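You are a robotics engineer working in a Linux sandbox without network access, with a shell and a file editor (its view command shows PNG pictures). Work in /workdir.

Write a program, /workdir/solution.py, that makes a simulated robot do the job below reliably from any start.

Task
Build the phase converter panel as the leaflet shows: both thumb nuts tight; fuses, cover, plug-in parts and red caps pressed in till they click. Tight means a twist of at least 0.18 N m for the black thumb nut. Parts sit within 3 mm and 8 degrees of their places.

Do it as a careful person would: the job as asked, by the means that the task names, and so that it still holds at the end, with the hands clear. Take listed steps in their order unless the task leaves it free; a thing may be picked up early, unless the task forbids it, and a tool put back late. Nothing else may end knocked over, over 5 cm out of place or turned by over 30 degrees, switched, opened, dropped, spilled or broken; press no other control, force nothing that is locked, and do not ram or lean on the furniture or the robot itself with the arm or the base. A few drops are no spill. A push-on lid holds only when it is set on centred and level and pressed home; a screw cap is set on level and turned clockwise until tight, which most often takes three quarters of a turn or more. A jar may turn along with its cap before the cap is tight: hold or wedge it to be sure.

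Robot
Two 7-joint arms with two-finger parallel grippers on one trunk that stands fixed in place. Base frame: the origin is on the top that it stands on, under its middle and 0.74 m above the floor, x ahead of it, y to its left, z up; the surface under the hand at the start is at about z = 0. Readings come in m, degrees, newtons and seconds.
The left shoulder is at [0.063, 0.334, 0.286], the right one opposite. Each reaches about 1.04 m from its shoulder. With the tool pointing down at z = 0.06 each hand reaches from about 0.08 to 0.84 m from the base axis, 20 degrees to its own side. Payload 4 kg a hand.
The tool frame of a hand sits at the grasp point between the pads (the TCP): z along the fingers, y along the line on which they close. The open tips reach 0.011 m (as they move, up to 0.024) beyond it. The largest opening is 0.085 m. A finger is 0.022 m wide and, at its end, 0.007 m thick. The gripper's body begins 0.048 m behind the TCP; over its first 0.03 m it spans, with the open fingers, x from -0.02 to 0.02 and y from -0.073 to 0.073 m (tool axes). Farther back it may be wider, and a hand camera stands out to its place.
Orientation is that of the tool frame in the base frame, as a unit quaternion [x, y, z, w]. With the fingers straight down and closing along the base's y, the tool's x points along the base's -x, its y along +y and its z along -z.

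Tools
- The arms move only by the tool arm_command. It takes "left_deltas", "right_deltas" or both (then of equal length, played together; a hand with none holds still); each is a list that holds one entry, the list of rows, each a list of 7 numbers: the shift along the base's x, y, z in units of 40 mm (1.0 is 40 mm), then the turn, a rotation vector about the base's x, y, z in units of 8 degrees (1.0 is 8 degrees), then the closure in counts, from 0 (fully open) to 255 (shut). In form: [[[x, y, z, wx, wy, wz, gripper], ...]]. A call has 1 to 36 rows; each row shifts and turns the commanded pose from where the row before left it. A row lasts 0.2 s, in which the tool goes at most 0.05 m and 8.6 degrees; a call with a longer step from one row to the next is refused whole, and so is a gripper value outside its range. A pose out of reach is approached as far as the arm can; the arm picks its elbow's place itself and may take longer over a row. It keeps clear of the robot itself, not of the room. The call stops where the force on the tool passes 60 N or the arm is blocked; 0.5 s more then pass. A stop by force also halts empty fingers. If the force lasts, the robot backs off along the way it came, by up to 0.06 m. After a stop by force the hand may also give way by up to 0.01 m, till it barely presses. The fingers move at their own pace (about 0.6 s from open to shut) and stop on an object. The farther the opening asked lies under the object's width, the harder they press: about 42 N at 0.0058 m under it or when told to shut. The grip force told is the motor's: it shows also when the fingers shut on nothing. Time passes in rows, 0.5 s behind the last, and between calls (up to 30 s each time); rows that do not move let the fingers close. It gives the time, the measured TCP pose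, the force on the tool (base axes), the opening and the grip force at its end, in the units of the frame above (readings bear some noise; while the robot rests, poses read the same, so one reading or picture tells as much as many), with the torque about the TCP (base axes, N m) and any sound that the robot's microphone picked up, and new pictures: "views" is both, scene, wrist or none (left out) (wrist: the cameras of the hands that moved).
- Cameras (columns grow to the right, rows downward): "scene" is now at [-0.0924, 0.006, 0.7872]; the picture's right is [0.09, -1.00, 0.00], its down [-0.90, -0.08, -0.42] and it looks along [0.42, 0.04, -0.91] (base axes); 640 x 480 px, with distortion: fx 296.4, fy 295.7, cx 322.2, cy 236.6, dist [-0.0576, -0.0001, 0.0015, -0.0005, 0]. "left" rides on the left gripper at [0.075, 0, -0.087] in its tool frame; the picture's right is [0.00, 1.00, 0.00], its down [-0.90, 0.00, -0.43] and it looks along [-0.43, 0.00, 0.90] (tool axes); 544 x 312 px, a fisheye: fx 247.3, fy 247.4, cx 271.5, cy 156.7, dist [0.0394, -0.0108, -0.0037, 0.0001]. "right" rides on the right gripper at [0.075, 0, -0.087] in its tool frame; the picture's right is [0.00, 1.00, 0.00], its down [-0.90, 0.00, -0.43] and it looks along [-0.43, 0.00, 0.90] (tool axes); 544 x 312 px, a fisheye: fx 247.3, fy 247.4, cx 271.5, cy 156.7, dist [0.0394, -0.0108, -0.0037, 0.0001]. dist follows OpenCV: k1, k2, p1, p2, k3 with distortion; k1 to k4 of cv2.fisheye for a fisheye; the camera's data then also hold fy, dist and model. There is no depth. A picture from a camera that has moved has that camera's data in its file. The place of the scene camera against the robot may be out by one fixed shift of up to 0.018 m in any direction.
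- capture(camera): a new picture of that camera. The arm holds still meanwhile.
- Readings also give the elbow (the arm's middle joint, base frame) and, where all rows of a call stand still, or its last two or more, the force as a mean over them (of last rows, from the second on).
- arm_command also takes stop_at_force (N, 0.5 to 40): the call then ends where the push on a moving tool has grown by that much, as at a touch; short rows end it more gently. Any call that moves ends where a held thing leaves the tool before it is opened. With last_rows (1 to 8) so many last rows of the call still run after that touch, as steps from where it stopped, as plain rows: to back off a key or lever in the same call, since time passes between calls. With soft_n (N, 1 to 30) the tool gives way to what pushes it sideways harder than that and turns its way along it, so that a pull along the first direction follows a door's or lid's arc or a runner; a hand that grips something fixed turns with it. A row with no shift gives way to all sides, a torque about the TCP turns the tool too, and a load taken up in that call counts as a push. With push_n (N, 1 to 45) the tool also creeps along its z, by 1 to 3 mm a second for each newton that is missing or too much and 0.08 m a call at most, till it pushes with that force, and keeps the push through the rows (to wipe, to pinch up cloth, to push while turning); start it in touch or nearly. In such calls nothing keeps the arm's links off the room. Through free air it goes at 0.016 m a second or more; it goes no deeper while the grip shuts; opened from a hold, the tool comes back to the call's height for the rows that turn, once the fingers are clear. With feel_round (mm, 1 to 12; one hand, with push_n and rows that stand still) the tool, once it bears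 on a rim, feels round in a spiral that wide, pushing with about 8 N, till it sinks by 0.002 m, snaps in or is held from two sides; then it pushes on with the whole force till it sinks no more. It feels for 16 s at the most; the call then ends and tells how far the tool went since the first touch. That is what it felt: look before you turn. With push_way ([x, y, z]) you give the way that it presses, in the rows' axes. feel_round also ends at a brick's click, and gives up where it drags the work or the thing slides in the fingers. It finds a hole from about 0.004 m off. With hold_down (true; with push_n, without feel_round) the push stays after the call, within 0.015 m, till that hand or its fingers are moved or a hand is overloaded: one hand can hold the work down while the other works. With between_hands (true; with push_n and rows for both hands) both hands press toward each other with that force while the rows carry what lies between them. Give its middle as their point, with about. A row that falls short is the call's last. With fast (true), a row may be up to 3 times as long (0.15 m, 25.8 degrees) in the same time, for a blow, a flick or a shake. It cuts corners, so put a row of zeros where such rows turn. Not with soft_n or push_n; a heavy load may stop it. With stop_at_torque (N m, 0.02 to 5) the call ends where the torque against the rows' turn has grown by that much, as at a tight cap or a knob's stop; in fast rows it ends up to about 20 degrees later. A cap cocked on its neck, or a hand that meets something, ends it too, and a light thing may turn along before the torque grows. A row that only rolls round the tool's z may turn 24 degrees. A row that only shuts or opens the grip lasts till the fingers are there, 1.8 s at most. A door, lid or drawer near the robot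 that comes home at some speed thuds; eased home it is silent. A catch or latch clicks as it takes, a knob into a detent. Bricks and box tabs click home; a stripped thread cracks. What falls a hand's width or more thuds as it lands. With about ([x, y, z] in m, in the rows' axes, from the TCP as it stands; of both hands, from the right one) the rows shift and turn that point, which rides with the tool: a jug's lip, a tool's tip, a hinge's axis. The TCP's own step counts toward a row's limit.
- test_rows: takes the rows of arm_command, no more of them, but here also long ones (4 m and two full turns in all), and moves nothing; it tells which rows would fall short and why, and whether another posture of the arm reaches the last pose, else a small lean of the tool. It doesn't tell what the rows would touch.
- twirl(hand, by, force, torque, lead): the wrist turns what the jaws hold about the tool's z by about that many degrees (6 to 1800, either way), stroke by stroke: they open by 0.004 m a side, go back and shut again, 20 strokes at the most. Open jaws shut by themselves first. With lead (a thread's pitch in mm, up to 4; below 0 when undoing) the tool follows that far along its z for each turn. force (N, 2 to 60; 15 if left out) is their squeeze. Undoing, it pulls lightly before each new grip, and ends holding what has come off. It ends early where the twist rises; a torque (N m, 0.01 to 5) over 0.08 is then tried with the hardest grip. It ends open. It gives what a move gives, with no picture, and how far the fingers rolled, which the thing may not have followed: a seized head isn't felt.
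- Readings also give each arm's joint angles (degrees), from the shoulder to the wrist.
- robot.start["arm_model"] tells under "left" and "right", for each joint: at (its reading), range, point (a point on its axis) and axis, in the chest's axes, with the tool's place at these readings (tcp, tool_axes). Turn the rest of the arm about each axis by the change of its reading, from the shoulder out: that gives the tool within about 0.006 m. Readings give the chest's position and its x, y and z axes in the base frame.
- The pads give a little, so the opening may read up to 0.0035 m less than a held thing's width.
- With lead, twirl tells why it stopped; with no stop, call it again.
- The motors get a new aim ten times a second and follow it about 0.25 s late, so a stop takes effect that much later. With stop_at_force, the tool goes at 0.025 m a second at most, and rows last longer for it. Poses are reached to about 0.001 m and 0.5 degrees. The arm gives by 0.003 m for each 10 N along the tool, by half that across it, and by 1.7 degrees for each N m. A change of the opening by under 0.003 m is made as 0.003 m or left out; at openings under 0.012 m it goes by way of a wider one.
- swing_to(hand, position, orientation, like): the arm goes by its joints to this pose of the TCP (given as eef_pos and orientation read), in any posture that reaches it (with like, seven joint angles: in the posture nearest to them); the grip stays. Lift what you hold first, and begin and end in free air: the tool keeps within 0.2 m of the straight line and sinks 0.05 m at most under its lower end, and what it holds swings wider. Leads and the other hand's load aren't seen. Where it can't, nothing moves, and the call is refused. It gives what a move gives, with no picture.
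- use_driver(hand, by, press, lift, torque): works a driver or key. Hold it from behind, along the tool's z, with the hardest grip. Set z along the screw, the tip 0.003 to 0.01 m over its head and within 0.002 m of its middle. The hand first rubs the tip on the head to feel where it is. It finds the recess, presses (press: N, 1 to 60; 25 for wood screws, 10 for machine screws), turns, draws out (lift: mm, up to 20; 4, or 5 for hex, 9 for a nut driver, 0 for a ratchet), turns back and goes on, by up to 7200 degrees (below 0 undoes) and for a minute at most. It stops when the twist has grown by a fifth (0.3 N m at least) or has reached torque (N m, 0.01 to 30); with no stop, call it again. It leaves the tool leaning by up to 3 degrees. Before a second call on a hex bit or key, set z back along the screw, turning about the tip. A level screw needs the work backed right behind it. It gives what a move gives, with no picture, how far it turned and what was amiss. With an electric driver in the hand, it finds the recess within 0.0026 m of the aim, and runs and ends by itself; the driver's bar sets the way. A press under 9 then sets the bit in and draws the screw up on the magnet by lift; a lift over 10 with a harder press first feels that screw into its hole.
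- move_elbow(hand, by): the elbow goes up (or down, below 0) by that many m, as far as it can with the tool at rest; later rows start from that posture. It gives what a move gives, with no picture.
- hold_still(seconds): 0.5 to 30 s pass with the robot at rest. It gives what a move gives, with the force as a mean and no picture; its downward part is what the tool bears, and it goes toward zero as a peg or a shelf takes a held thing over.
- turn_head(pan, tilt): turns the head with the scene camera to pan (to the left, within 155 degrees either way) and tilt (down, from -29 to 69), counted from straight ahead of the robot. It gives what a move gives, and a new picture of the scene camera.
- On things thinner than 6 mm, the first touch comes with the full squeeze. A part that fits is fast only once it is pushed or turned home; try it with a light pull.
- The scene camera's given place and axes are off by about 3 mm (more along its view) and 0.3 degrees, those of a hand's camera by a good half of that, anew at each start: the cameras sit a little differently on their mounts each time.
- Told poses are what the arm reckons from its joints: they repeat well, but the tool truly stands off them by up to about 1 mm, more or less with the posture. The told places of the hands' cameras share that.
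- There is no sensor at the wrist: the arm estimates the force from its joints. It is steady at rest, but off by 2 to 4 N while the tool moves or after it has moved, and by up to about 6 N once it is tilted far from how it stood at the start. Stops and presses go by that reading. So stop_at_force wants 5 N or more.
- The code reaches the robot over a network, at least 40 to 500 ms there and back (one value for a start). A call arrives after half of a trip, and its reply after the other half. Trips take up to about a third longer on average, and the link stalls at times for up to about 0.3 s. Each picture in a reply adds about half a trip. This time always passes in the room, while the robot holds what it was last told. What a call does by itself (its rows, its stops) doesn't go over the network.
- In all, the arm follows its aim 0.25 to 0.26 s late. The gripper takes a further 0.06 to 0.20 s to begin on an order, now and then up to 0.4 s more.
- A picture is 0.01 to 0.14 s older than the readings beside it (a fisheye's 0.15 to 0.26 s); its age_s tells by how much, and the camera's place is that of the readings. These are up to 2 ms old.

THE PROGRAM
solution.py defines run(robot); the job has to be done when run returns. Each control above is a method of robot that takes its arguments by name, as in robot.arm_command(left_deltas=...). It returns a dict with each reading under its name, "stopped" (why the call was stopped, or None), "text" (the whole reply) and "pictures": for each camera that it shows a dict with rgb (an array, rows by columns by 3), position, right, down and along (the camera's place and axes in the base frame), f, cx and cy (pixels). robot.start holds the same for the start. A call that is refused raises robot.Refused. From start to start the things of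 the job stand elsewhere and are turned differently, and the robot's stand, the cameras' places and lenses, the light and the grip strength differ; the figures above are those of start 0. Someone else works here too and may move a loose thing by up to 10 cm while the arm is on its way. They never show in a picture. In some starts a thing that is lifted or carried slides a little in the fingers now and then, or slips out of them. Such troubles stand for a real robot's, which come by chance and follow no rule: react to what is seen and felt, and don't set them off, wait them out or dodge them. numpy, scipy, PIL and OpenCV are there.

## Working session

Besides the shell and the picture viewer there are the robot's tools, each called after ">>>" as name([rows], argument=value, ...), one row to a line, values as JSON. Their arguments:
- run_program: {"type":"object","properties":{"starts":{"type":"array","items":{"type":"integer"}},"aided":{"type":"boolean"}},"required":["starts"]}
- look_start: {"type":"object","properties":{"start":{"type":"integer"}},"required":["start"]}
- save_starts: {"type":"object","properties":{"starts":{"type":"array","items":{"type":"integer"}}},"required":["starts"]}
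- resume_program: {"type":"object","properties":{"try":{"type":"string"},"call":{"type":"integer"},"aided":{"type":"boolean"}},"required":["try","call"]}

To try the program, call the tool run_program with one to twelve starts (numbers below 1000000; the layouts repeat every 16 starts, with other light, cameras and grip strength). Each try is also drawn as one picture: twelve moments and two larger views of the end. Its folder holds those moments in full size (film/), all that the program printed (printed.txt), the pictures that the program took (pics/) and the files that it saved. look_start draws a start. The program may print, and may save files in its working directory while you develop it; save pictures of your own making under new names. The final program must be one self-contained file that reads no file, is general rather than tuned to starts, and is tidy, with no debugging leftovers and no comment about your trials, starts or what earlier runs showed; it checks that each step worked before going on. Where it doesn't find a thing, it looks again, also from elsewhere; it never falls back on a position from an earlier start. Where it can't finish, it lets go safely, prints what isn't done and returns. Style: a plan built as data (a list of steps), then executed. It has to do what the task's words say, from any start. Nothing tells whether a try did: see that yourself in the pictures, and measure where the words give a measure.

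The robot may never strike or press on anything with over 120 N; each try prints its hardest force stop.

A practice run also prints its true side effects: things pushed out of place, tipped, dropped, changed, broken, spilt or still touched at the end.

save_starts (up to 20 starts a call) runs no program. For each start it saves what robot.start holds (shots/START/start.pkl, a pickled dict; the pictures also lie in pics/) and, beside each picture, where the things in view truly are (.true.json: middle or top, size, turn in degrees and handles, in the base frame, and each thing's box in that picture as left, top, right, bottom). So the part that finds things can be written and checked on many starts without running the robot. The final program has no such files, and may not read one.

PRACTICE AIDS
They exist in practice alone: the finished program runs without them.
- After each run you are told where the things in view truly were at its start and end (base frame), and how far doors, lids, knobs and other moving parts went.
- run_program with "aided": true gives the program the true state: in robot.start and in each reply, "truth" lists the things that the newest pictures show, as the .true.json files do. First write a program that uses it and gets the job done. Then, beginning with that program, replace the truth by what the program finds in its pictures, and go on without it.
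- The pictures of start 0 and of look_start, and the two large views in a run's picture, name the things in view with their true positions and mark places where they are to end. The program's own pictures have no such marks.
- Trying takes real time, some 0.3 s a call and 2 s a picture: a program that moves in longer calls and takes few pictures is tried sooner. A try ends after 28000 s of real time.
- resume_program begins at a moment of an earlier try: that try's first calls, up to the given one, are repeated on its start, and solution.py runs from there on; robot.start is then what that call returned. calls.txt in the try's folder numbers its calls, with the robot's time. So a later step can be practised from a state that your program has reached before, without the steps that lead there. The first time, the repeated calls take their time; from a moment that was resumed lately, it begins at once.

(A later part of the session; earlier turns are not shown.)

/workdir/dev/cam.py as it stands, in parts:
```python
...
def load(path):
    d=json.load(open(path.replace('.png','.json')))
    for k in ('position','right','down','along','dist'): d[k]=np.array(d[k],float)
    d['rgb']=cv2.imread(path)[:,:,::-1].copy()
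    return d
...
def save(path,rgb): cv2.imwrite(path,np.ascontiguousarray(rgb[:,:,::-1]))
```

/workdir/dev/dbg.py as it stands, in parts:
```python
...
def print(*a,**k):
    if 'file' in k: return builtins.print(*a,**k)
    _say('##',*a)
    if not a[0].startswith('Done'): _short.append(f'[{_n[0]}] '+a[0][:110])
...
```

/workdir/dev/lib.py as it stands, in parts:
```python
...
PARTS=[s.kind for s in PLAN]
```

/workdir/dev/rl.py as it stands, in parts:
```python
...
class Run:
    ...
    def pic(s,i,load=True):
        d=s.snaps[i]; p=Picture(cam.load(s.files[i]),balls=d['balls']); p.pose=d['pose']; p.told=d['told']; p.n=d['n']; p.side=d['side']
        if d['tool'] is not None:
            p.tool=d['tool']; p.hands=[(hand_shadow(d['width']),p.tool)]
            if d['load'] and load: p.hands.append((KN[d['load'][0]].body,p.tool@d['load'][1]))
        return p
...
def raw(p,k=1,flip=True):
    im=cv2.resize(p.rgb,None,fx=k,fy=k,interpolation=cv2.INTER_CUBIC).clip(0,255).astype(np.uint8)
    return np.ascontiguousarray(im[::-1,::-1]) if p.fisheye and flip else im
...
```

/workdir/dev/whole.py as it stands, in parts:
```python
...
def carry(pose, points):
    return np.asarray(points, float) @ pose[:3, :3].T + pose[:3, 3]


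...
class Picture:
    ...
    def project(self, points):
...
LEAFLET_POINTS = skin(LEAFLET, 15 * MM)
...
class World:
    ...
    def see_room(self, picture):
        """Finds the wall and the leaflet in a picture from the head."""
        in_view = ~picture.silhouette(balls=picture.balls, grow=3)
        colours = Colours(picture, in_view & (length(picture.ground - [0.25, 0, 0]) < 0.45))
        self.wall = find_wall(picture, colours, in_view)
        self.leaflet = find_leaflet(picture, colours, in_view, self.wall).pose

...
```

>>> run_program(starts=[50,51,56,57,58,59,61,62,63], aided=true)

```text
start 50: the program ran to its end; ended at 1525 s after 537 calls; force stops 0; side effects: none; picture: runs/023_start50/film.png
truly, at the start (base frame, m): panel chassis middle [0.247, 0.103, 0.056], turned -122.0 degrees; run capacitor middle [0.453, 0.112, 0.044], turned -127.0 degrees; start capacitor middle [0.361, 0.532, 0.044], turned 69.0 degrees; run capacitor middle [0.398, 0.445, 0.044], turned -142.0 degrees; brown clamp strap middle [0.29, 0.447, 0.016], turned -90.0 degrees; red terminal cap middle [0.195, 0.338, 0.009], turned -114.0 degrees; red terminal cap middle [0.569, 0.48, 0.009], turned -157.0 degrees; red terminal cap middle [0.497, 0.542, 0.009], turned 139.0 degrees; black thumb nut middle [0.36, -0.394, 0.008], turned -164.0 degrees; black thumb nut middle [0.387, -0.291, 0.008], turned 150.0 degrees; white contactor middle [0.191, -0.161, 0.022], turned 32.0 degrees; blue start relay middle [0.459, -0.093, 0.017], turned -40.0 degrees; green terminal block middle [0.296, -0.274, 0.01], turned -95.0 degrees; cartridge fuse middle [0.379, -0.114, 0.007], turned 76.0 degrees; cartridge fuse middle [0.488, -0.337, 0.007], turned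 -140.0 degrees; cartridge fuse middle [0.441, -0.233, 0.007], turned -165.0 degrees
truly, at the end (base frame, m): panel chassis middle [0.247, 0.103, 0.056], turned -122.0 degrees; run capacitor middle [0.314, 0.123, 0.074], turned -104.0 degrees; start capacitor middle [0.286, 0.078, 0.074], turned 67.0 degrees; run capacitor middle [0.258, 0.034, 0.074], turned -138.0 degrees; brown clamp strap middle [0.286, 0.079, 0.1], turned 58.0 degrees; red terminal cap middle [0.314, 0.123, 0.114], turned 154.0 degrees; red terminal cap middle [0.286, 0.078, 0.114], turned -56.0 degrees; red terminal cap middle [0.258, 0.034, 0.114], turned 136.0 degrees; black thumb nut middle [0.231, -0.009, 0.112], turned 62.0 degrees; black thumb nut middle [0.342, 0.167, 0.112], turned 164.0 degrees; white contactor middle [0.273, 0.219, 0.061], turned -122.0 degrees; blue start relay middle [0.239, 0.165, 0.056], turned -122.0 degrees; green terminal block middle [0.147, 0.019, 0.047], turned -122.0 degrees; orange fuse cover middle [0.19, 0.087, 0.054], turned -122.0 degrees; brass foot plate middle [0.08, -0.67, 0.008], turned -90.0 degrees; brass thumb nut middle [0.195, -0.669, 0.007], turned 90.0 degrees
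seated 16, 71 pictures, 1600s real, cpu 52s

start 51: the program ran to its end; ended at 1672 s after 623 calls; force stops 0; side effects: none; picture: runs/023_start51/film.png
truly, at the start (base frame, m): panel chassis middle [0.298, 0.017, 0.056], turned -91.0 degrees; run capacitor middle [0.101, 0.187, 0.044], turned 75.0 degrees; start capacitor middle [0.488, 0.156, 0.044], turned 160.0 degrees; run capacitor middle [0.489, 0.289, 0.044], turned -146.0 degrees; brown clamp strap middle [0.291, 0.356, 0.016], turned -80.0 degrees; red terminal cap middle [0.441, 0.005, 0.009], turned 12.0 degrees; red terminal cap middle [0.147, 0.112, 0.009], turned -31.0 degrees; red terminal cap middle [0.449, 0.455, 0.009], turned -180.0 degrees; black thumb nut middle [0.507, -0.342, 0.008], turned -116.0 degrees; black thumb nut middle [0.506, 0.0, 0.008], turned -115.0 degrees; white contactor middle [0.376, -0.197, 0.022], turned -63.0 degrees; blue start relay middle [0.174, -0.236, 0.017], turned 95.0 degrees; green terminal block middle [0.423, -0.313, 0.01], turned -119.0 degrees; cartridge fuse middle [0.481, -0.104, 0.007], turned 124.0 degrees; cartridge fuse middle [0.559, -0.251, 0.007], turned 166.0 degrees; cartridge fuse middle [0.357, -0.314, 0.007], turned -6.0 degrees
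truly, at the end (base frame, m): panel chassis middle [0.298, 0.017, 0.056], turned -91.0 degrees; run capacitor middle [0.345, 0.069, 0.074], turned -15.0 degrees; start capacitor middle [0.345, 0.017, 0.074], turned 159.0 degrees; run capacitor middle [0.343, -0.035, 0.074], turned -79.0 degrees; brown clamp strap middle [0.344, 0.016, 0.1], turned -91.0 degrees; red terminal cap middle [0.345, 0.069, 0.114], turned 0.0 degrees; red terminal cap middle [0.345, 0.017, 0.114], turned -32.0 degrees; red terminal cap middle [0.343, -0.035, 0.114], turned -52.0 degrees; black thumb nut middle [0.342, -0.087, 0.112], turned 70.0 degrees; black thumb nut middle [0.346, 0.121, 0.112], turned 103.0 degrees; white contactor middle [0.26, 0.13, 0.061], turned -91.0 degrees; blue start relay middle [0.259, 0.066, 0.056], turned -90.0 degrees; green terminal block middle [0.256, -0.107, 0.047], turned -91.0 degrees; orange fuse cover middle [0.257, -0.026, 0.054], turned 89.0 degrees; brass thumb nut middle [0.195, -0.713, 0.007], turned 90.0 degrees; red hose plug middle [0.24, 0.654, 0.007], turned -137.0 degrees
seated 16, 86 pictures, 1760s real, cpu 57s
[128] Trying again: the fuse cover slipped out of the fingers.
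[139] Trying again: the fuse cover slipped out of the fingers.
[151] Trying again: the fingers did not close on the fuse cover as they should.
[409] Trying again: the run capacitor slipped out of the fingers.

start 56: the program ran to its end; ended at 1501 s after 538 calls; force stops 0; side effects: none; picture: runs/023_start56/film.png
truly, at the start (base frame, m): panel chassis middle [0.322, -0.001, 0.056], turned -89.0 degrees; run capacitor middle [0.539, 0.387, 0.044], turned 123.0 degrees; start capacitor middle [0.512, 0.197, 0.044], turned -24.0 degrees; run capacitor middle [0.347, 0.442, 0.044], turned -90.0 degrees; brown clamp strap middle [0.328, 0.286, 0.016], turned -82.0 degrees; red terminal cap middle [0.057, 0.136, 0.009], turned -26.0 degrees; red terminal cap middle [0.203, 0.055, 0.009], turned -96.0 degrees; red terminal cap middle [0.467, 0.291, 0.009], turned -21.0 degrees; black thumb nut middle [0.471, -0.145, 0.008], turned 176.0 degrees; black thumb nut middle [0.447, -0.207, 0.008], turned 14.0 degrees; white contactor middle [0.474, -0.487, 0.022], turned -8.0 degrees; blue start relay middle [0.498, -0.041, 0.017], turned -22.0 degrees; green terminal block middle [0.41, -0.302, 0.01], turned 147.0 degrees; cartridge fuse middle [0.14, 0.013, 0.007], turned 166.0 degrees; cartridge fuse middle [0.367, -0.214, 0.007], turned 30.0 degrees; cartridge fuse middle [0.327, -0.352, 0.007], turned -116.0 degrees
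truly, at the end (base frame, m): panel chassis middle [0.322, -0.001, 0.056], turned -89.0 degrees; run capacitor middle [0.369, -0.053, 0.074], turned 124.0 degrees; start capacitor middle [0.368, -0.001, 0.074], turned -83.0 degrees; run capacitor middle [0.368, 0.051, 0.074], turned 120.0 degrees; brown clamp strap middle [0.368, -0.001, 0.1], turned -89.0 degrees; red terminal cap middle [0.368, -0.001, 0.114], turned 94.0 degrees; red terminal cap middle [0.368, 0.051, 0.114], turned 29.0 degrees; red terminal cap middle [0.369, -0.053, 0.114], turned 116.0 degrees; black thumb nut middle [0.367, 0.103, 0.112], turned -90.0 degrees; black thumb nut middle [0.369, -0.105, 0.112], turned -151.0 degrees; white contactor middle [0.281, 0.111, 0.061], turned -89.0 degrees; blue start relay middle [0.281, 0.047, 0.056], turned -89.0 degrees; green terminal block middle [0.283, -0.126, 0.047], turned -89.0 degrees; orange fuse cover middle [0.282, -0.045, 0.054], turned 90.0 degrees; brass thumb nut middle [0.195, -0.713, 0.007], turned 90.0 degrees; red hose plug middle [0.24, 0.654, 0.007], turned -137.0 degrees
seated 16, 73 pictures, 1521s real, cpu 50s
[121] Trying again: the fingers did not close on the fuse cover as they should.

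start 57: the program ran to its end; ended at 1617 s after 558 calls; force stops 0; side effects: none; picture: runs/023_start57/film.png
truly, at the start (base frame, m): panel chassis middle [0.181, 0.017, 0.056], turned -82.0 degrees; run capacitor middle [0.393, 0.33, 0.044], turned 136.0 degrees; start capacitor middle [0.21, 0.225, 0.044], turned 43.0 degrees; run capacitor middle [0.478, 0.298, 0.044], turned -97.0 degrees; brown clamp strap middle [0.285, 0.31, 0.016], turned -90.0 degrees; red terminal cap middle [0.416, 0.233, 0.009], turned -147.0 degrees; red terminal cap middle [0.436, 0.104, 0.009], turned 155.0 degrees; red terminal cap middle [0.355, 0.463, 0.009], turned -88.0 degrees; black thumb nut middle [0.434, -0.026, 0.008], turned -17.0 degrees; black thumb nut middle [0.439, -0.096, 0.008], turned -8.0 degrees; white contactor middle [0.35, 0.049, 0.022], turned 140.0 degrees; blue start relay middle [0.15, -0.235, 0.017], turned 14.0 degrees; green terminal block middle [0.16, -0.4, 0.01], turned -157.0 degrees; cartridge fuse middle [0.354, -0.046, 0.007], turned 124.0 degrees; cartridge fuse middle [0.487, -0.31, 0.007], turned 137.0 degrees; cartridge fuse middle [0.405, -0.235, 0.007], turned -19.0 degrees
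truly, at the end (base frame, m): panel chassis middle [0.181, 0.017, 0.056], turned -82.0 degrees; run capacitor middle [0.219, 0.075, 0.074], turned -87.0 degrees; start capacitor middle [0.226, 0.023, 0.074], turned 155.0 degrees; run capacitor middle [0.233, -0.028, 0.074], turned 45.0 degrees; brown clamp strap middle [0.226, 0.024, 0.1], turned 98.0 degrees; red terminal cap middle [0.226, 0.023, 0.114], turned -154.0 degrees; red terminal cap middle [0.219, 0.075, 0.114], turned -153.0 degrees; red terminal cap middle [0.233, -0.028, 0.114], turned 52.0 degrees; black thumb nut middle [0.213, 0.126, 0.112], turned -34.0 degrees; black thumb nut middle [0.24, -0.08, 0.112], turned 4.0 degrees; white contactor middle [0.126, 0.123, 0.061], turned -82.0 degrees; blue start relay middle [0.135, 0.06, 0.057], turned -82.0 degrees; green terminal block middle [0.158, -0.112, 0.047], turned -82.0 degrees; orange fuse cover middle [0.147, -0.032, 0.054], turned 98.0 degrees; brass thumb nut middle [0.195, -0.713, 0.007], turned 90.0 degrees; red hose plug middle [0.24, 0.654, 0.007], turned -137.0 degrees
seated 16, 74 pictures, 1660s real, cpu 56s
[151] Trying again: the fingers did not close on the green terminal block as they should.

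start 58: the program ran to its end; ended at 1801 s after 644 calls; force stops 0; side effects: none; picture: runs/023_start58/film.png
truly, at the start (base frame, m): panel chassis middle [0.265, 0.05, 0.056], turned -90.0 degrees; run capacitor middle [0.437, 0.037, 0.044], turned 9.0 degrees; start capacitor middle [0.387, 0.378, 0.044], turned 7.0 degrees; run capacitor middle [0.315, 0.321, 0.044], turned -41.0 degrees; brown clamp strap middle [0.177, 0.375, 0.016], turned -94.0 degrees; red terminal cap middle [0.251, 0.448, 0.009], turned 42.0 degrees; red terminal cap middle [0.459, 0.403, 0.009], turned -156.0 degrees; red terminal cap middle [0.086, 0.14, 0.009], turned 90.0 degrees; black thumb nut middle [0.437, 0.125, 0.008], turned 171.0 degrees; black thumb nut middle [0.374, -0.243, 0.008], turned 74.0 degrees; white contactor middle [0.419, -0.072, 0.022], turned -164.0 degrees; blue start relay middle [0.311, -0.284, 0.017], turned -165.0 degrees; green terminal block middle [0.06, -0.238, 0.01], turned 105.0 degrees; cartridge fuse middle [0.147, -0.281, 0.007], turned -123.0 degrees; cartridge fuse middle [0.534, -0.279, 0.007], turned -120.0 degrees; cartridge fuse middle [0.478, -0.227, 0.007], turned -171.0 degrees
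truly, at the end (base frame, m): panel chassis middle [0.265, 0.05, 0.056], turned -90.0 degrees; run capacitor middle [0.311, 0.102, 0.074], turned 38.0 degrees; start capacitor middle [0.312, 0.05, 0.074], turned 142.0 degrees; run capacitor middle [0.312, -0.002, 0.074], turned -40.0 degrees; brown clamp strap middle [0.311, 0.051, 0.1], turned -90.0 degrees; red terminal cap middle [0.312, 0.05, 0.114], turned -94.0 degrees; red terminal cap middle [0.312, -0.002, 0.114], turned -20.0 degrees; red terminal cap middle [0.311, 0.102, 0.114], turned -75.0 degrees; black thumb nut middle [0.311, 0.154, 0.112], turned 82.0 degrees; black thumb nut middle [0.311, -0.054, 0.112], turned -114.0 degrees; white contactor middle [0.225, 0.162, 0.061], turned -90.0 degrees; blue start relay middle [0.225, 0.098, 0.056], turned -90.0 degrees; green terminal block middle [0.225, -0.075, 0.047], turned -89.0 degrees; orange fuse cover middle [0.225, 0.006, 0.054], turned -90.0 degrees; brass thumb nut middle [0.145, -0.663, 0.007], turned 90.0 degrees; brass thumb nut middle [0.145, -0.719, 0.007], turned 90.0 degrees
seated 16, 86 pictures, 1812s real, cpu 83s
[371] Trying again: the run capacitor slipped out of the fingers.
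[450] Trying again: the clamp strap slipped out of the fingers.

start 59: the program ran to its end; ended at 612 s after 228 calls; force stops 0; side effects: none; picture: runs/023_start59/film.png
truly, at the start (base frame, m): panel chassis middle [0.252, -0.062, 0.056], turned -90.0 degrees; run capacitor middle [0.387, 0.22, 0.044], turned 4.0 degrees; start capacitor middle [0.325, 0.292, 0.044], turned -110.0 degrees; run capacitor middle [0.425, 0.043, 0.044], turned -8.0 degrees; brown clamp strap middle [0.191, 0.254, 0.016], turned -68.0 degrees; red terminal cap middle [0.424, 0.419, 0.009], turned -81.0 degrees; red terminal cap middle [0.405, 0.312, 0.009], turned 109.0 degrees; red terminal cap middle [0.3, 0.145, 0.009], turned -126.0 degrees; black thumb nut middle [0.37, -0.245, 0.008], turned -81.0 degrees; black thumb nut middle [0.386, -0.086, 0.008], turned 109.0 degrees; white contactor middle [0.555, -0.429, 0.022], turned 50.0 degrees; blue start relay middle [0.3, -0.451, 0.017], turned -91.0 degrees; green terminal block middle [0.306, -0.265, 0.01], turned -128.0 degrees; cartridge fuse middle [0.481, -0.351, 0.007], turned -100.0 degrees; cartridge fuse middle [0.403, -0.309, 0.007], turned 42.0 degrees; cartridge fuse middle [0.3, -0.351, 0.007], turned -34.0 degrees
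truly, at the end (base frame, m): panel chassis middle [0.252, -0.062, 0.056], turned -90.0 degrees; run capacitor middle [0.387, 0.22, 0.044], turned 4.0 degrees; start capacitor middle [0.325, 0.292, 0.044], turned -110.0 degrees; run capacitor middle [0.425, 0.043, 0.044], turned -8.0 degrees; brown clamp strap middle [0.191, 0.254, 0.016], turned -68.0 degrees; red terminal cap middle [0.424, 0.419, 0.009], turned -81.0 degrees; red terminal cap middle [0.405, 0.312, 0.009], turned 109.0 degrees; red terminal cap middle [0.3, 0.145, 0.009], turned -126.0 degrees; black thumb nut middle [0.37, -0.245, 0.008], turned -81.0 degrees; black thumb nut middle [0.386, -0.086, 0.008], turned 109.0 degrees; white contactor middle [0.555, -0.429, 0.022], turned 50.0 degrees; blue start relay middle [0.3, -0.451, 0.017], turned -91.0 degrees; green terminal block middle [0.306, -0.265, 0.01], turned -128.0 degrees; cartridge fuse middle [0.211, -0.105, 0.05], turned 90.0 degrees; cartridge fuse middle [0.211, -0.073, 0.05], turned -90.0 degrees; cartridge fuse middle [0.211, -0.137, 0.05], turned 90.0 degrees
seated 3, 38 pictures, 569s real, cpu 115s
[63] Trying again: the fuse is not fast in its place.
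[200] Trying again: the fuse cover slipped out of the fingers.
[206] Trying again: no hand can get at the fuse cover.
[208] Trying again: no hand can get at the fuse cover.
[210] Trying again: no hand can get at the fuse cover.
[212] Trying again: no hand can get at the fuse cover.
[214] Trying again: no hand can get at the fuse cover.
[216] Trying again: no hand can get at the fuse cover.
[218] Trying again: no hand can get at the fuse cover.
[220] Trying again: no hand can get at the fuse cover.
[222] Trying again: no hand can get at the fuse cover.
[224] Trying again: no hand can get at the fuse cover.
[226] Trying again: no hand can get at the fuse cover.
[226] Stopped, because no hand can get at the fuse cover. Not done: press on the fuse cover; plug in the terminal bl

start 61: the program ran to its end; ended at 1581 s after 581 calls; force stops 0; side effects: none; picture: runs/023_start61/film.png
truly, at the start (base frame, m): panel chassis middle [0.315, 0.2, 0.056], turned -90.0 degrees; run capacitor middle [0.455, 0.383, 0.044], turned -59.0 degrees; start capacitor middle [0.367, 0.42, 0.044], turned 155.0 degrees; run capacitor middle [0.458, 0.621, 0.044], turned -101.0 degrees; brown clamp strap middle [0.247, 0.535, 0.016], turned -80.0 degrees; red terminal cap middle [0.46, 0.231, 0.009], turned -105.0 degrees; red terminal cap middle [0.412, 0.534, 0.009], turned -51.0 degrees; red terminal cap middle [0.163, 0.319, 0.009], turned 92.0 degrees; black thumb nut middle [0.456, 0.015, 0.008], turned -126.0 degrees; black thumb nut middle [0.472, 0.173, 0.008], turned 44.0 degrees; white contactor middle [0.132, -0.049, 0.022], turned -125.0 degrees; blue start relay middle [0.569, -0.187, 0.017], turned -105.0 degrees; green terminal block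 middle [0.363, -0.144, 0.01], turned -80.0 degrees; cartridge fuse middle [0.157, 0.049, 0.007], turned 105.0 degrees; cartridge fuse middle [0.564, -0.08, 0.007], turned -54.0 degrees; cartridge fuse middle [0.262, -0.231, 0.007], turned 78.0 degrees
truly, at the end (base frame, m): panel chassis middle [0.315, 0.2, 0.056], turned -90.0 degrees; run capacitor middle [0.361, 0.252, 0.074], turned 70.0 degrees; start capacitor middle [0.361, 0.2, 0.074], turned 155.0 degrees; run capacitor middle [0.362, 0.148, 0.074], turned -102.0 degrees; brown clamp strap middle [0.361, 0.201, 0.1], turned 90.0 degrees; red terminal cap middle [0.361, 0.252, 0.114], turned 147.0 degrees; red terminal cap middle [0.362, 0.148, 0.114], turned 129.0 degrees; red terminal cap middle [0.361, 0.2, 0.114], turned 137.0 degrees; black thumb nut middle [0.361, 0.096, 0.112], turned -1.0 degrees; black thumb nut middle [0.361, 0.304, 0.112], turned 28.0 degrees; white contactor middle [0.275, 0.312, 0.061], turned -90.0 degrees; blue start relay middle [0.275, 0.248, 0.056], turned -90.0 degrees; green terminal block middle [0.275, 0.075, 0.047], turned -90.0 degrees; orange fuse cover middle [0.275, 0.156, 0.054], turned 90.0 degrees; brass foot plate middle [0.08, -0.57, 0.008], turned -90.0 degrees; brass thumb nut middle [0.195, -0.569, 0.007], turned 90.0 degrees
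seated 16, 79 pictures, 1637s real, cpu 58s
[554] Trying again: the fingers did not close on the red cap as they should.

start 62: the program ran to its end; ended at 2 s after 1 calls; force stops 0; side effects: none; picture: runs/023_start62/film.png
truly, at the start (base frame, m): panel chassis middle [0.372, 0.35, 0.056], turned -75.0 degrees; run capacitor middle [0.558, 0.224, 0.044], turned -58.0 degrees; start capacitor middle [0.475, 0.618, 0.044], turned -25.0 degrees; run capacitor middle [0.82, 0.354, 0.044], turned 42.0 degrees; brown clamp strap middle [0.602, 0.56, 0.016], turned -134.0 degrees; red terminal cap middle [0.829, 0.429, 0.009], turned -62.0 degrees; red terminal cap middle [0.747, 0.529, 0.009], turned -154.0 degrees; red terminal cap middle [0.61, 0.292, 0.009], turned 71.0 degrees; black thumb nut middle [0.161, 0.022, 0.008], turned 45.0 degrees; black thumb nut middle [0.377, -0.069, 0.008], turned 8.0 degrees; white contactor middle [0.329, 0.094, 0.022], turned 22.0 degrees; blue start relay middle [0.432, 0.06, 0.017], turned 61.0 degrees; green terminal block middle [0.426, -0.14, 0.01], turned 155.0 degrees; cartridge fuse middle [0.51, 0.149, 0.007], turned -40.0 degrees; cartridge fuse middle [0.115, 0.193, 0.007], turned -125.0 degrees; cartridge fuse middle [0.241, -0.053, 0.007], turned -138.0 degrees
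truly, at the end (base frame, m): panel chassis middle [0.372, 0.35, 0.056], turned -75.0 degrees; run capacitor middle [0.558, 0.224, 0.044], turned -58.0 degrees; start capacitor middle [0.475, 0.618, 0.044], turned -25.0 degrees; run capacitor middle [0.82, 0.354, 0.044], turned 42.0 degrees; brown clamp strap middle [0.602, 0.56, 0.016], turned -134.0 degrees; red terminal cap middle [0.829, 0.429, 0.009], turned -62.0 degrees; red terminal cap middle [0.747, 0.529, 0.009], turned -154.0 degrees; red terminal cap middle [0.61, 0.292, 0.009], turned 71.0 degrees; black thumb nut middle [0.161, 0.022, 0.008], turned 45.0 degrees; black thumb nut middle [0.377, -0.069, 0.008], turned 8.0 degrees; white contactor middle [0.329, 0.094, 0.022], turned 22.0 degrees; blue start relay middle [0.432, 0.06, 0.017], turned 61.0 degrees; green terminal block middle [0.426, -0.14, 0.01], turned 155.0 degrees; cartridge fuse middle [0.51, 0.149, 0.007], turned -40.0 degrees; cartridge fuse middle [0.115, 0.193, 0.007], turned -125.0 degrees; cartridge fuse middle [0.241, -0.053, 0.007], turned -138.0 degrees
seated 0, 1 pictures, 2s real, cpu 1s
 2590, in run
    try: _run(robot)
         ~~~~^^^^^^^
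  File "solution.py", line 2515, in run
    builder.start()
    ~~~~~~~~~~~~~^^
  File "solution.py", line 2045, in start
    return self.get_ready()
           ~~~~~~~~~~~~~~^^
  File "solution.py", line 2053, in get_ready
    self.choose_parks()
    ~~~~~~~~~~~~~~~~~^^
  File "solution.py", line 1998, in choose_parks
    self.parks[side] = min(filter(None, stances), key=lambda stance: round(stance.cost))
                       ~~~^^^^^^^^^^^^^^^^^^^^^^^^^^^^^^^^^^^^^^^^^^^^^^^^^^^^^^^^^^^^^^
ValueError: min() iterable argument is empty

start 63: the program ran to its end; ended at 1603 s after 615 calls; force stops 0; side effects: none; picture: runs/023_start63/film.png
truly, at the start (base frame, m): panel chassis middle [0.242, 0.08, 0.056], turned 15.0 degrees; run capacitor middle [0.412, 0.275, 0.044], turned 71.0 degrees; start capacitor middle [0.458, 0.519, 0.044], turned 101.0 degrees; run capacitor middle [0.49, 0.338, 0.044], turned 120.0 degrees; brown clamp strap middle [0.292, 0.45, 0.016], turned -73.0 degrees; red terminal cap middle [0.598, 0.389, 0.009], turned 116.0 degrees; red terminal cap middle [0.135, 0.252, 0.009], turned 74.0 degrees; red terminal cap middle [0.46, 0.429, 0.009], turned 1.0 degrees; black thumb nut middle [0.364, -0.219, 0.008], turned 49.0 degrees; black thumb nut middle [0.498, -0.087, 0.008], turned -132.0 degrees; white contactor middle [0.063, -0.126, 0.022], turned -155.0 degrees; blue start relay middle [0.372, -0.385, 0.017], turned -71.0 degrees; green terminal block middle [0.436, -0.11, 0.01], turned 159.0 degrees; cartridge fuse middle [0.163, -0.1, 0.007], turned 24.0 degrees; cartridge fuse middle [0.338, -0.147, 0.007], turned 62.0 degrees; cartridge fuse middle [0.103, -0.237, 0.007], turned 3.0 degrees
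truly, at the end (base frame, m): panel chassis middle [0.242, 0.08, 0.056], turned 15.0 degrees; start capacitor middle [0.23, 0.123, 0.074], turned 101.0 degrees; run capacitor middle [0.281, 0.137, 0.074], turned 121.0 degrees; brown clamp strap middle [0.23, 0.124, 0.1], turned -165.0 degrees; red terminal cap middle [0.281, 0.137, 0.114], turned 115.0 degrees; red terminal cap middle [0.18, 0.111, 0.114], turned 162.0 degrees; red terminal cap middle [0.23, 0.123, 0.114], turned -115.0 degrees; black thumb nut middle [0.33, 0.151, 0.112], turned -141.0 degrees; black thumb nut middle [0.13, 0.097, 0.112], turned 98.0 degrees; white contactor middle [0.144, 0.012, 0.061], turned 15.0 degrees; blue start relay middle [0.206, 0.029, 0.056], turned 15.0 degrees; green terminal block middle [0.373, 0.073, 0.047], turned 15.0 degrees; orange fuse cover middle [0.295, 0.052, 0.054], turned 15.0 degrees; brass foot plate middle [0.08, -0.67, 0.008], turned -90.0 degrees; brass thumb nut middle [0.195, -0.669, 0.007], turned 90.0 degrees; brass thumb nut middle [0.195, -0.613, 0.007], turned 90.0 degrees
seated 16, 82 pictures, 1658s real, cpu 58s
[54] Trying again: the fingers did not close on the fuse as they should.
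```

```bash
cd /workdir; for d in runs/023*; do echo $d $(grep -c snap $d/log.txt) $(grep -c "twirl True" $d/log.txt); done; cd dev && python - <<'EOF'
from rl import *
R=Run(23,62); p=R.pic(0)
w=World(PARTS); w.see_room(p)
print(np.round(w.wall,3), np.round(w.leaflet,3))
im=raw(p,2)
for x in np.arange(-1,1,0.02):
    u,v=p.project(carry(w.wall,[0,x,0]))*2; cv2.circle(im,(int(u),int(v)),2,(255,0,0),-1)
for q in p.project(carry(w.leaflet,LEAFLET_POINTS))*2: cv2.circle(im,(int(q[0]),int(q[1])),1,(0,255,0),-1)
save('/tmp/a.png',im)
EOF
```

```text
runs/023_start50 10 4
runs/023_start51 10 4
runs/023_start56 10 4
runs/023_start57 10 4
runs/023_start58 10 4
runs/023_start59 3 0
runs/023_start61 10 4
runs/023_start62 0 0
runs/023_start63 10 4
[[ 0.552  0.834  0.     0.265]
 [-0.834  0.552  0.    -0.4  ]
 [ 0.     0.     1.     0.   ]
 [ 0.     0.     0.     1.   ]] [[-0.838  0.231 -0.495  0.705]
 [-0.546 -0.354  0.759  0.163]
 [-0.     0.906  0.423  0.   ]
 [ 0.     0.     0.     1.   ]]
```

View /tmp/a.png

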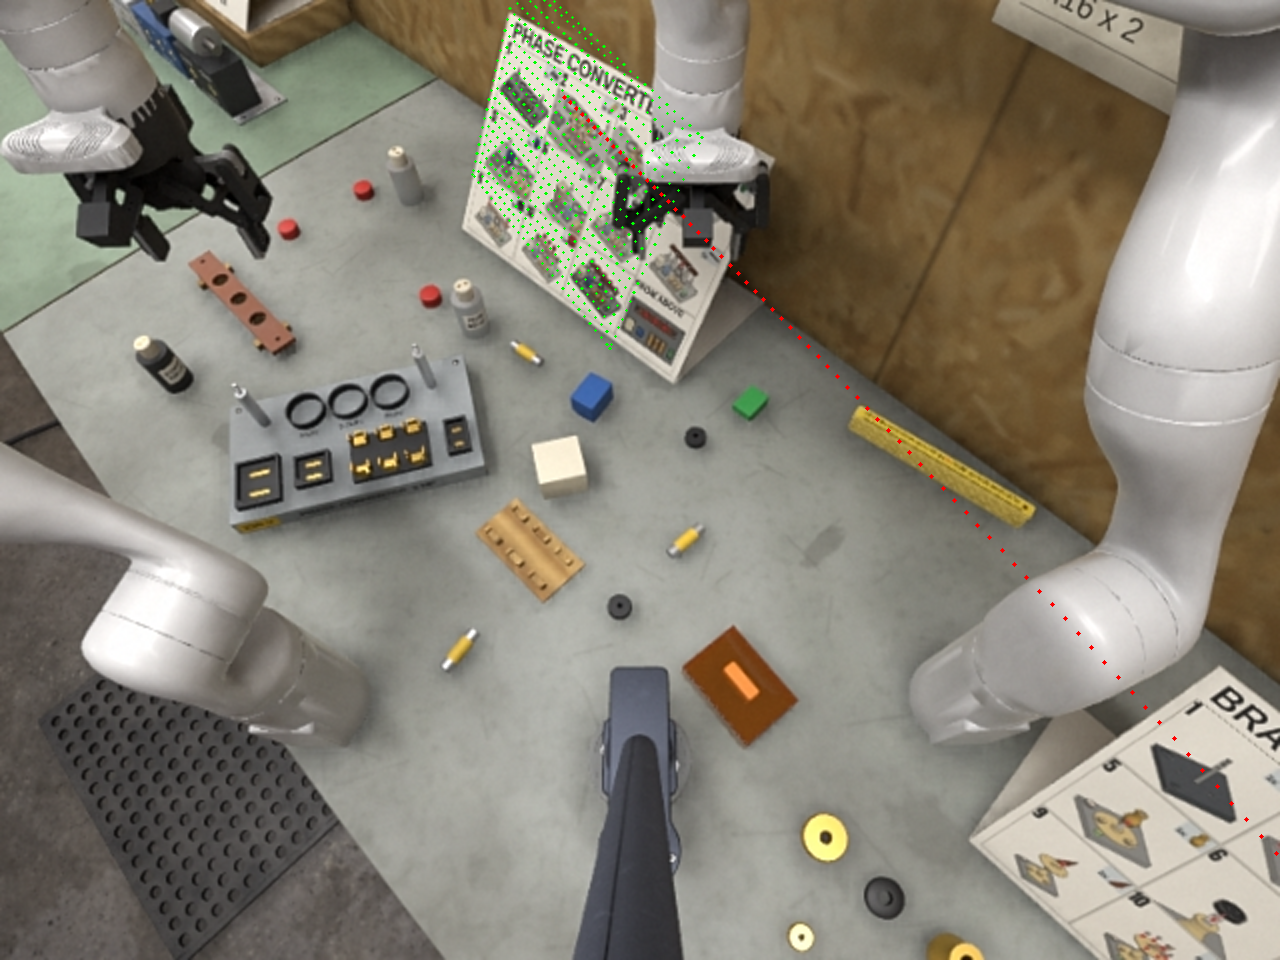

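```bash
cd /workdir/dev && cat lib.py t6.py; ls ../shots; ls ../shots/14 ../shots/14/pics; python - <<'EOF'
import json,glob
f=glob.glob('/workdir/shots/14/pics/*scene*.true.json')+glob.glob('/workdir/shots/14/*scene*.true.json')
d=json.load(open(f[0])); 
for t in d if isinstance(d,list) else d['things']: print({k:v for k,v in t.items() if k in('name','centre','yaw','size')})
EOF
```

```text
import glob, os, sys, json, pickle
os.environ['OMP_NUM_THREADS']=os.environ['OPENBLAS_NUM_THREADS']='1'
_src=''.join(open(f).read() for f in sorted(glob.glob('/workdir/src/*.py')))
if not os.path.exists('/workdir/dev/whole.py') or open('/workdir/dev/whole.py').read()!=_src:
    open('/workdir/dev/whole.tmp%d'%os.getpid(),'w').write(_src); os.replace('/workdir/dev/whole.tmp%d'%os.getpid(),'/workdir/dev/whole.py')
sys.dont_write_bytecode=True
from whole import *
import cam, mont
from mont import grid, save
NOM=np.eye(4); NOM[:3,:3]=Rotation.from_matrix(np.array([[0,1,0],[-0.902,0,-0.4317],[-0.4317,0,0.902]]).T).as_matrix(); NOM[:3,3]=[0.0745,0,-0.0875]
def pic(f,w=0.085):
    p=Picture(cam.load(f)); p.name=f
    if p.fisheye:
        p.tool=p.told@inverse(NOM); p.hands=[(hand_shadow(w),p.tool)]
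    return p
def draw(p,body,pose,others=(),half=None,k=3,centre=None,reach=2,flip=True):
    e=Edges(p,body,pose,others)
    if half is None: M=np.array([[k,0,(k-1)/2],[0,k,(k-1)/2]],float); size=tuple(int(v*k) for v in p.size)
    else:
        u,v=p.project(spot(pose) if centre is None else centre); M=np.array([[k,0,k*(half-u)],[0,k,k*(half-v)]],float); size=(int(2*half*k),)*2
    im=cv2.warpAffine(p.rgb,M,size,flags=cv2.INTER_CUBIC).clip(0,255); im=(255*(im/255)**0.75).astype(np.uint8)
    if len(e.points):
        e.search(pose,reach); px=e.lay(pose)[0]; m=e.misses(pose)[0]
        for q,w,r in zip(px,e.weight,m):
            c=(0,255,0) if w>0.1 and abs(r)<0.7 else (255,255,0) if w>0.1 and abs(r)<1.5 else (255,0,255)
            cv2.circle(im,tuple(np.round((M@[*q,1])*8).astype(int)),9,c,-1,cv2.LINE_AA,3)
    return np.ascontiguousarray(im[::-1,::-1]) if p.fisheye and flip else im
def logged(f):
    out=[]
    for d,tool,cp,w,tag in pickle.load(open(f,'rb')):
        p=Picture(d); p.tool=tool; p.told=p.pose=cp; p.hands=[(hand_shadow(w),tool)]; p.tag=tag; p.width=w; out.append(p)
    return out
def flat(p,pose,w,h,res=0.15):
    """the plane z=0 of a pose, x right, y up"""
    u,v=np.meshgrid(np.arange(-w/2,w/2,res),np.arange(h/2,-h/2,-res)); X=carry(pose,np.stack([u,v,0*u],-1)*MM); m=p.project(X).astype(np.float32)
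    im=cv2.remap(p.rgb,m[...,0],m[...,1],cv2.INTER_CUBIC).clip(0,255); im=(255*(im/255)**0.7).astype(np.uint8)
    for x in range(-int(w//10)*5,int(w/2)+1,5):
        for y in range(-int(h//10)*5,int(h/2)+1,5): cv2.circle(im,(int((x+w/2)/res),int((h/2-y)/res)),2 if x%10==0 and y%10==0 else 1,(255,0,255) if x or y else (0,255,255),-1)
    return im

KINDOF={'run capacitor':RUN_CAPACITOR,'start capacitor':START_CAPACITOR,'brown clamp strap':STRAP,'red terminal cap':CAP,'black thumb nut':NUT,'white contactor':CONTACTOR,'blue start relay':RELAY,'green terminal block':BLOCK,'cartridge fuse':FUSE}
def truth(s):
    T={}
    for f in glob.glob(f'/workdir/shots/{s%16}/pics/*.true.json'):
        for t in json.load(open(f))['things']: T[(t['name'],tuple(t['centre']))]=t
    return list(T.values())
def true_chassis(s):
    t=[t for t in truth(s) if 'chassis' in t['name']][0]; return shift(*t['centre'][:2])@turn(z=t['yaw'])
PARTS=[s.kind for s in PLAN]
from t5 import *
def show_world(p,w,k=1):
    im=cv2.resize(p.rgb,None,fx=k,fy=k,interpolation=cv2.INTER_CUBIC).clip(0,255).astype(np.uint8)
    px=p.project(CELLS[w.ground==CLUTTERED])
    for q in px[p.shows(px)]: im[int(q[1]*k),int(q[0]*k)]=(255,0,255)
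    for t in w.loose:
        for pr in t.kind.body[:3]:
            cv2.polylines(im,[cv2.convexHull(np.round(((p.project(carry(t.pose,pr.hull))+.5)*k-.5)*8).astype(np.int32))],True,(0,255,255),1,cv2.LINE_AA,3)
        cv2.putText(im,t.kind.name[:7],tuple((p.project(t.middle)*k+[8,-8]).astype(int)),0,0.4,(255,255,0),1)
    return im
def compare(s,w,only=None):
    out=[]; used=set(); E=[]
    for t in truth(s):
        if t['name'] not in KINDOF: continue
        c=[x for x in w.loose if x.kind is KINDOF[t['name']] and length(x.middle-t['centre'])<.03]
        if not c:
            if only is None or (t['name'],t['centre']) in only: out.append('-'+t['name'][:9]+str(t['centre'][:2]))
        else:
            x=min(c,key=lambda x:length(x.middle-t['centre'])); used.add(x); E.append(length(x.middle-t['centre']))
            if abs(x.middle[2]-t['centre'][2])>.003: out.append('z:'+t['name'][:9])
    out+=['+'+x.kind.name[:9]+'?'*(not x.sure)+str(np.round(x.middle[:2],2).tolist()) for x in w.loose if x not in used and x.kind is not COVER]
    return f'cover {len(w.all_of(COVER))} err {np.median(E or [0])/MM:.1f}/{np.max(E or [0])/MM:.1f} '+' '.join(out)
def start_world(s):
    d=pickle.load(open(f'/workdir/shots/{s}/start.pkl','rb')); p=Picture(d['pictures']['scene'],balls=robot_balls(d)); w=World(PARTS)
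    f=w.fit_chassis(p,(8,8,10,0,0,3)); C=true_chassis(s); p.pose=shift(*(spot(C)-spot(f.pose)))@p.told; w.see_room(p); w.chassis=C; return d,p,w
if __name__=='__main__':
  ims=[]
  for s in range(16):
    d,p,w=start_world(s); t=time.time(); w.see(p); print(s,round(time.time()-t,2),compare(s,w)); im=show_world(p,w,2)[120:660,200:1080]
    if str(s) in sys.argv: ims.append(im)
    pickle.dump((w.wall,w.leaflet,w.chassis,p.pose),open(f'w{s}.pkl','wb'))
  if ims: save('/workdir/pics/a.png',grid(ims,2))
0
1
10
11
12
13
14
15
2
3
4
5
6
7
8
9
../shots/14:
pics
start.pkl

../shots/14/pics:
000_left.json
000_left.png
000_left.true.json
000_right.json
000_right.png
000_right.true.json
000_scene.json
000_scene.png
000_scene.true.json
{'name': 'panel chassis', 'centre': [0.372, 0.35, 0.056], 'size': [0.3, 0.17, 0.112], 'yaw': -75.0}
{'name': 'run capacitor', 'centre': [0.558, 0.224, 0.044], 'size': [0.04, 0.04, 0.087], 'yaw': -58.0}
{'name': 'start capacitor', 'centre': [0.475, 0.618, 0.044], 'size': [0.04, 0.04, 0.087], 'yaw': -25.0}
{'name': 'run capacitor', 'centre': [0.819, 0.354, 0.044], 'size': [0.04, 0.04, 0.087], 'yaw': 42.0}
{'name': 'brown clamp strap', 'centre': [0.601, 0.56, 0.016], 'size': [0.236, 0.036, 0.008], 'yaw': -134.0}
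{'name': 'red terminal cap', 'centre': [0.829, 0.429, 0.009], 'size': [0.03, 0.03, 0.017], 'yaw': -62.0}
{'name': 'red terminal cap', 'centre': [0.747, 0.529, 0.009], 'size': [0.03, 0.03, 0.017], 'yaw': -154.0}
{'name': 'red terminal cap', 'centre': [0.61, 0.292, 0.009], 'size': [0.03, 0.03, 0.017], 'yaw': 71.0}
{'name': 'black thumb nut', 'centre': [0.161, 0.022, 0.008], 'size': [0.026, 0.025, 0.016], 'yaw': 45.0}
{'name': 'black thumb nut', 'centre': [0.377, -0.069, 0.008], 'size': [0.026, 0.025, 0.016], 'yaw': 8.0}
{'name': 'white contactor', 'centre': [0.329, 0.094, 0.022], 'size': [0.044, 0.054, 0.055], 'yaw': 22.0}
{'name': 'blue start relay', 'centre': [0.432, 0.06, 0.017], 'size': [0.034, 0.034, 0.046], 'yaw': 61.0}
{'name': 'green terminal block', 'centre': [0.426, -0.14, 0.01], 'size': [0.02, 0.04, 0.028], 'yaw': 155.0}
{'name': 'cartridge fuse', 'centre': [0.51, 0.149, 0.007], 'size': [0.014, 0.051, 0.014], 'yaw': -40.0}
{'name': 'cartridge fuse', 'centre': [0.114, 0.193, 0.007], 'size': [0.014, 0.051, 0.014], 'yaw': -125.0}
{'name': 'cartridge fuse', 'centre': [0.241, -0.053, 0.007], 'size': [0.014, 0.051, 0.014], 'yaw': -138.0}
```

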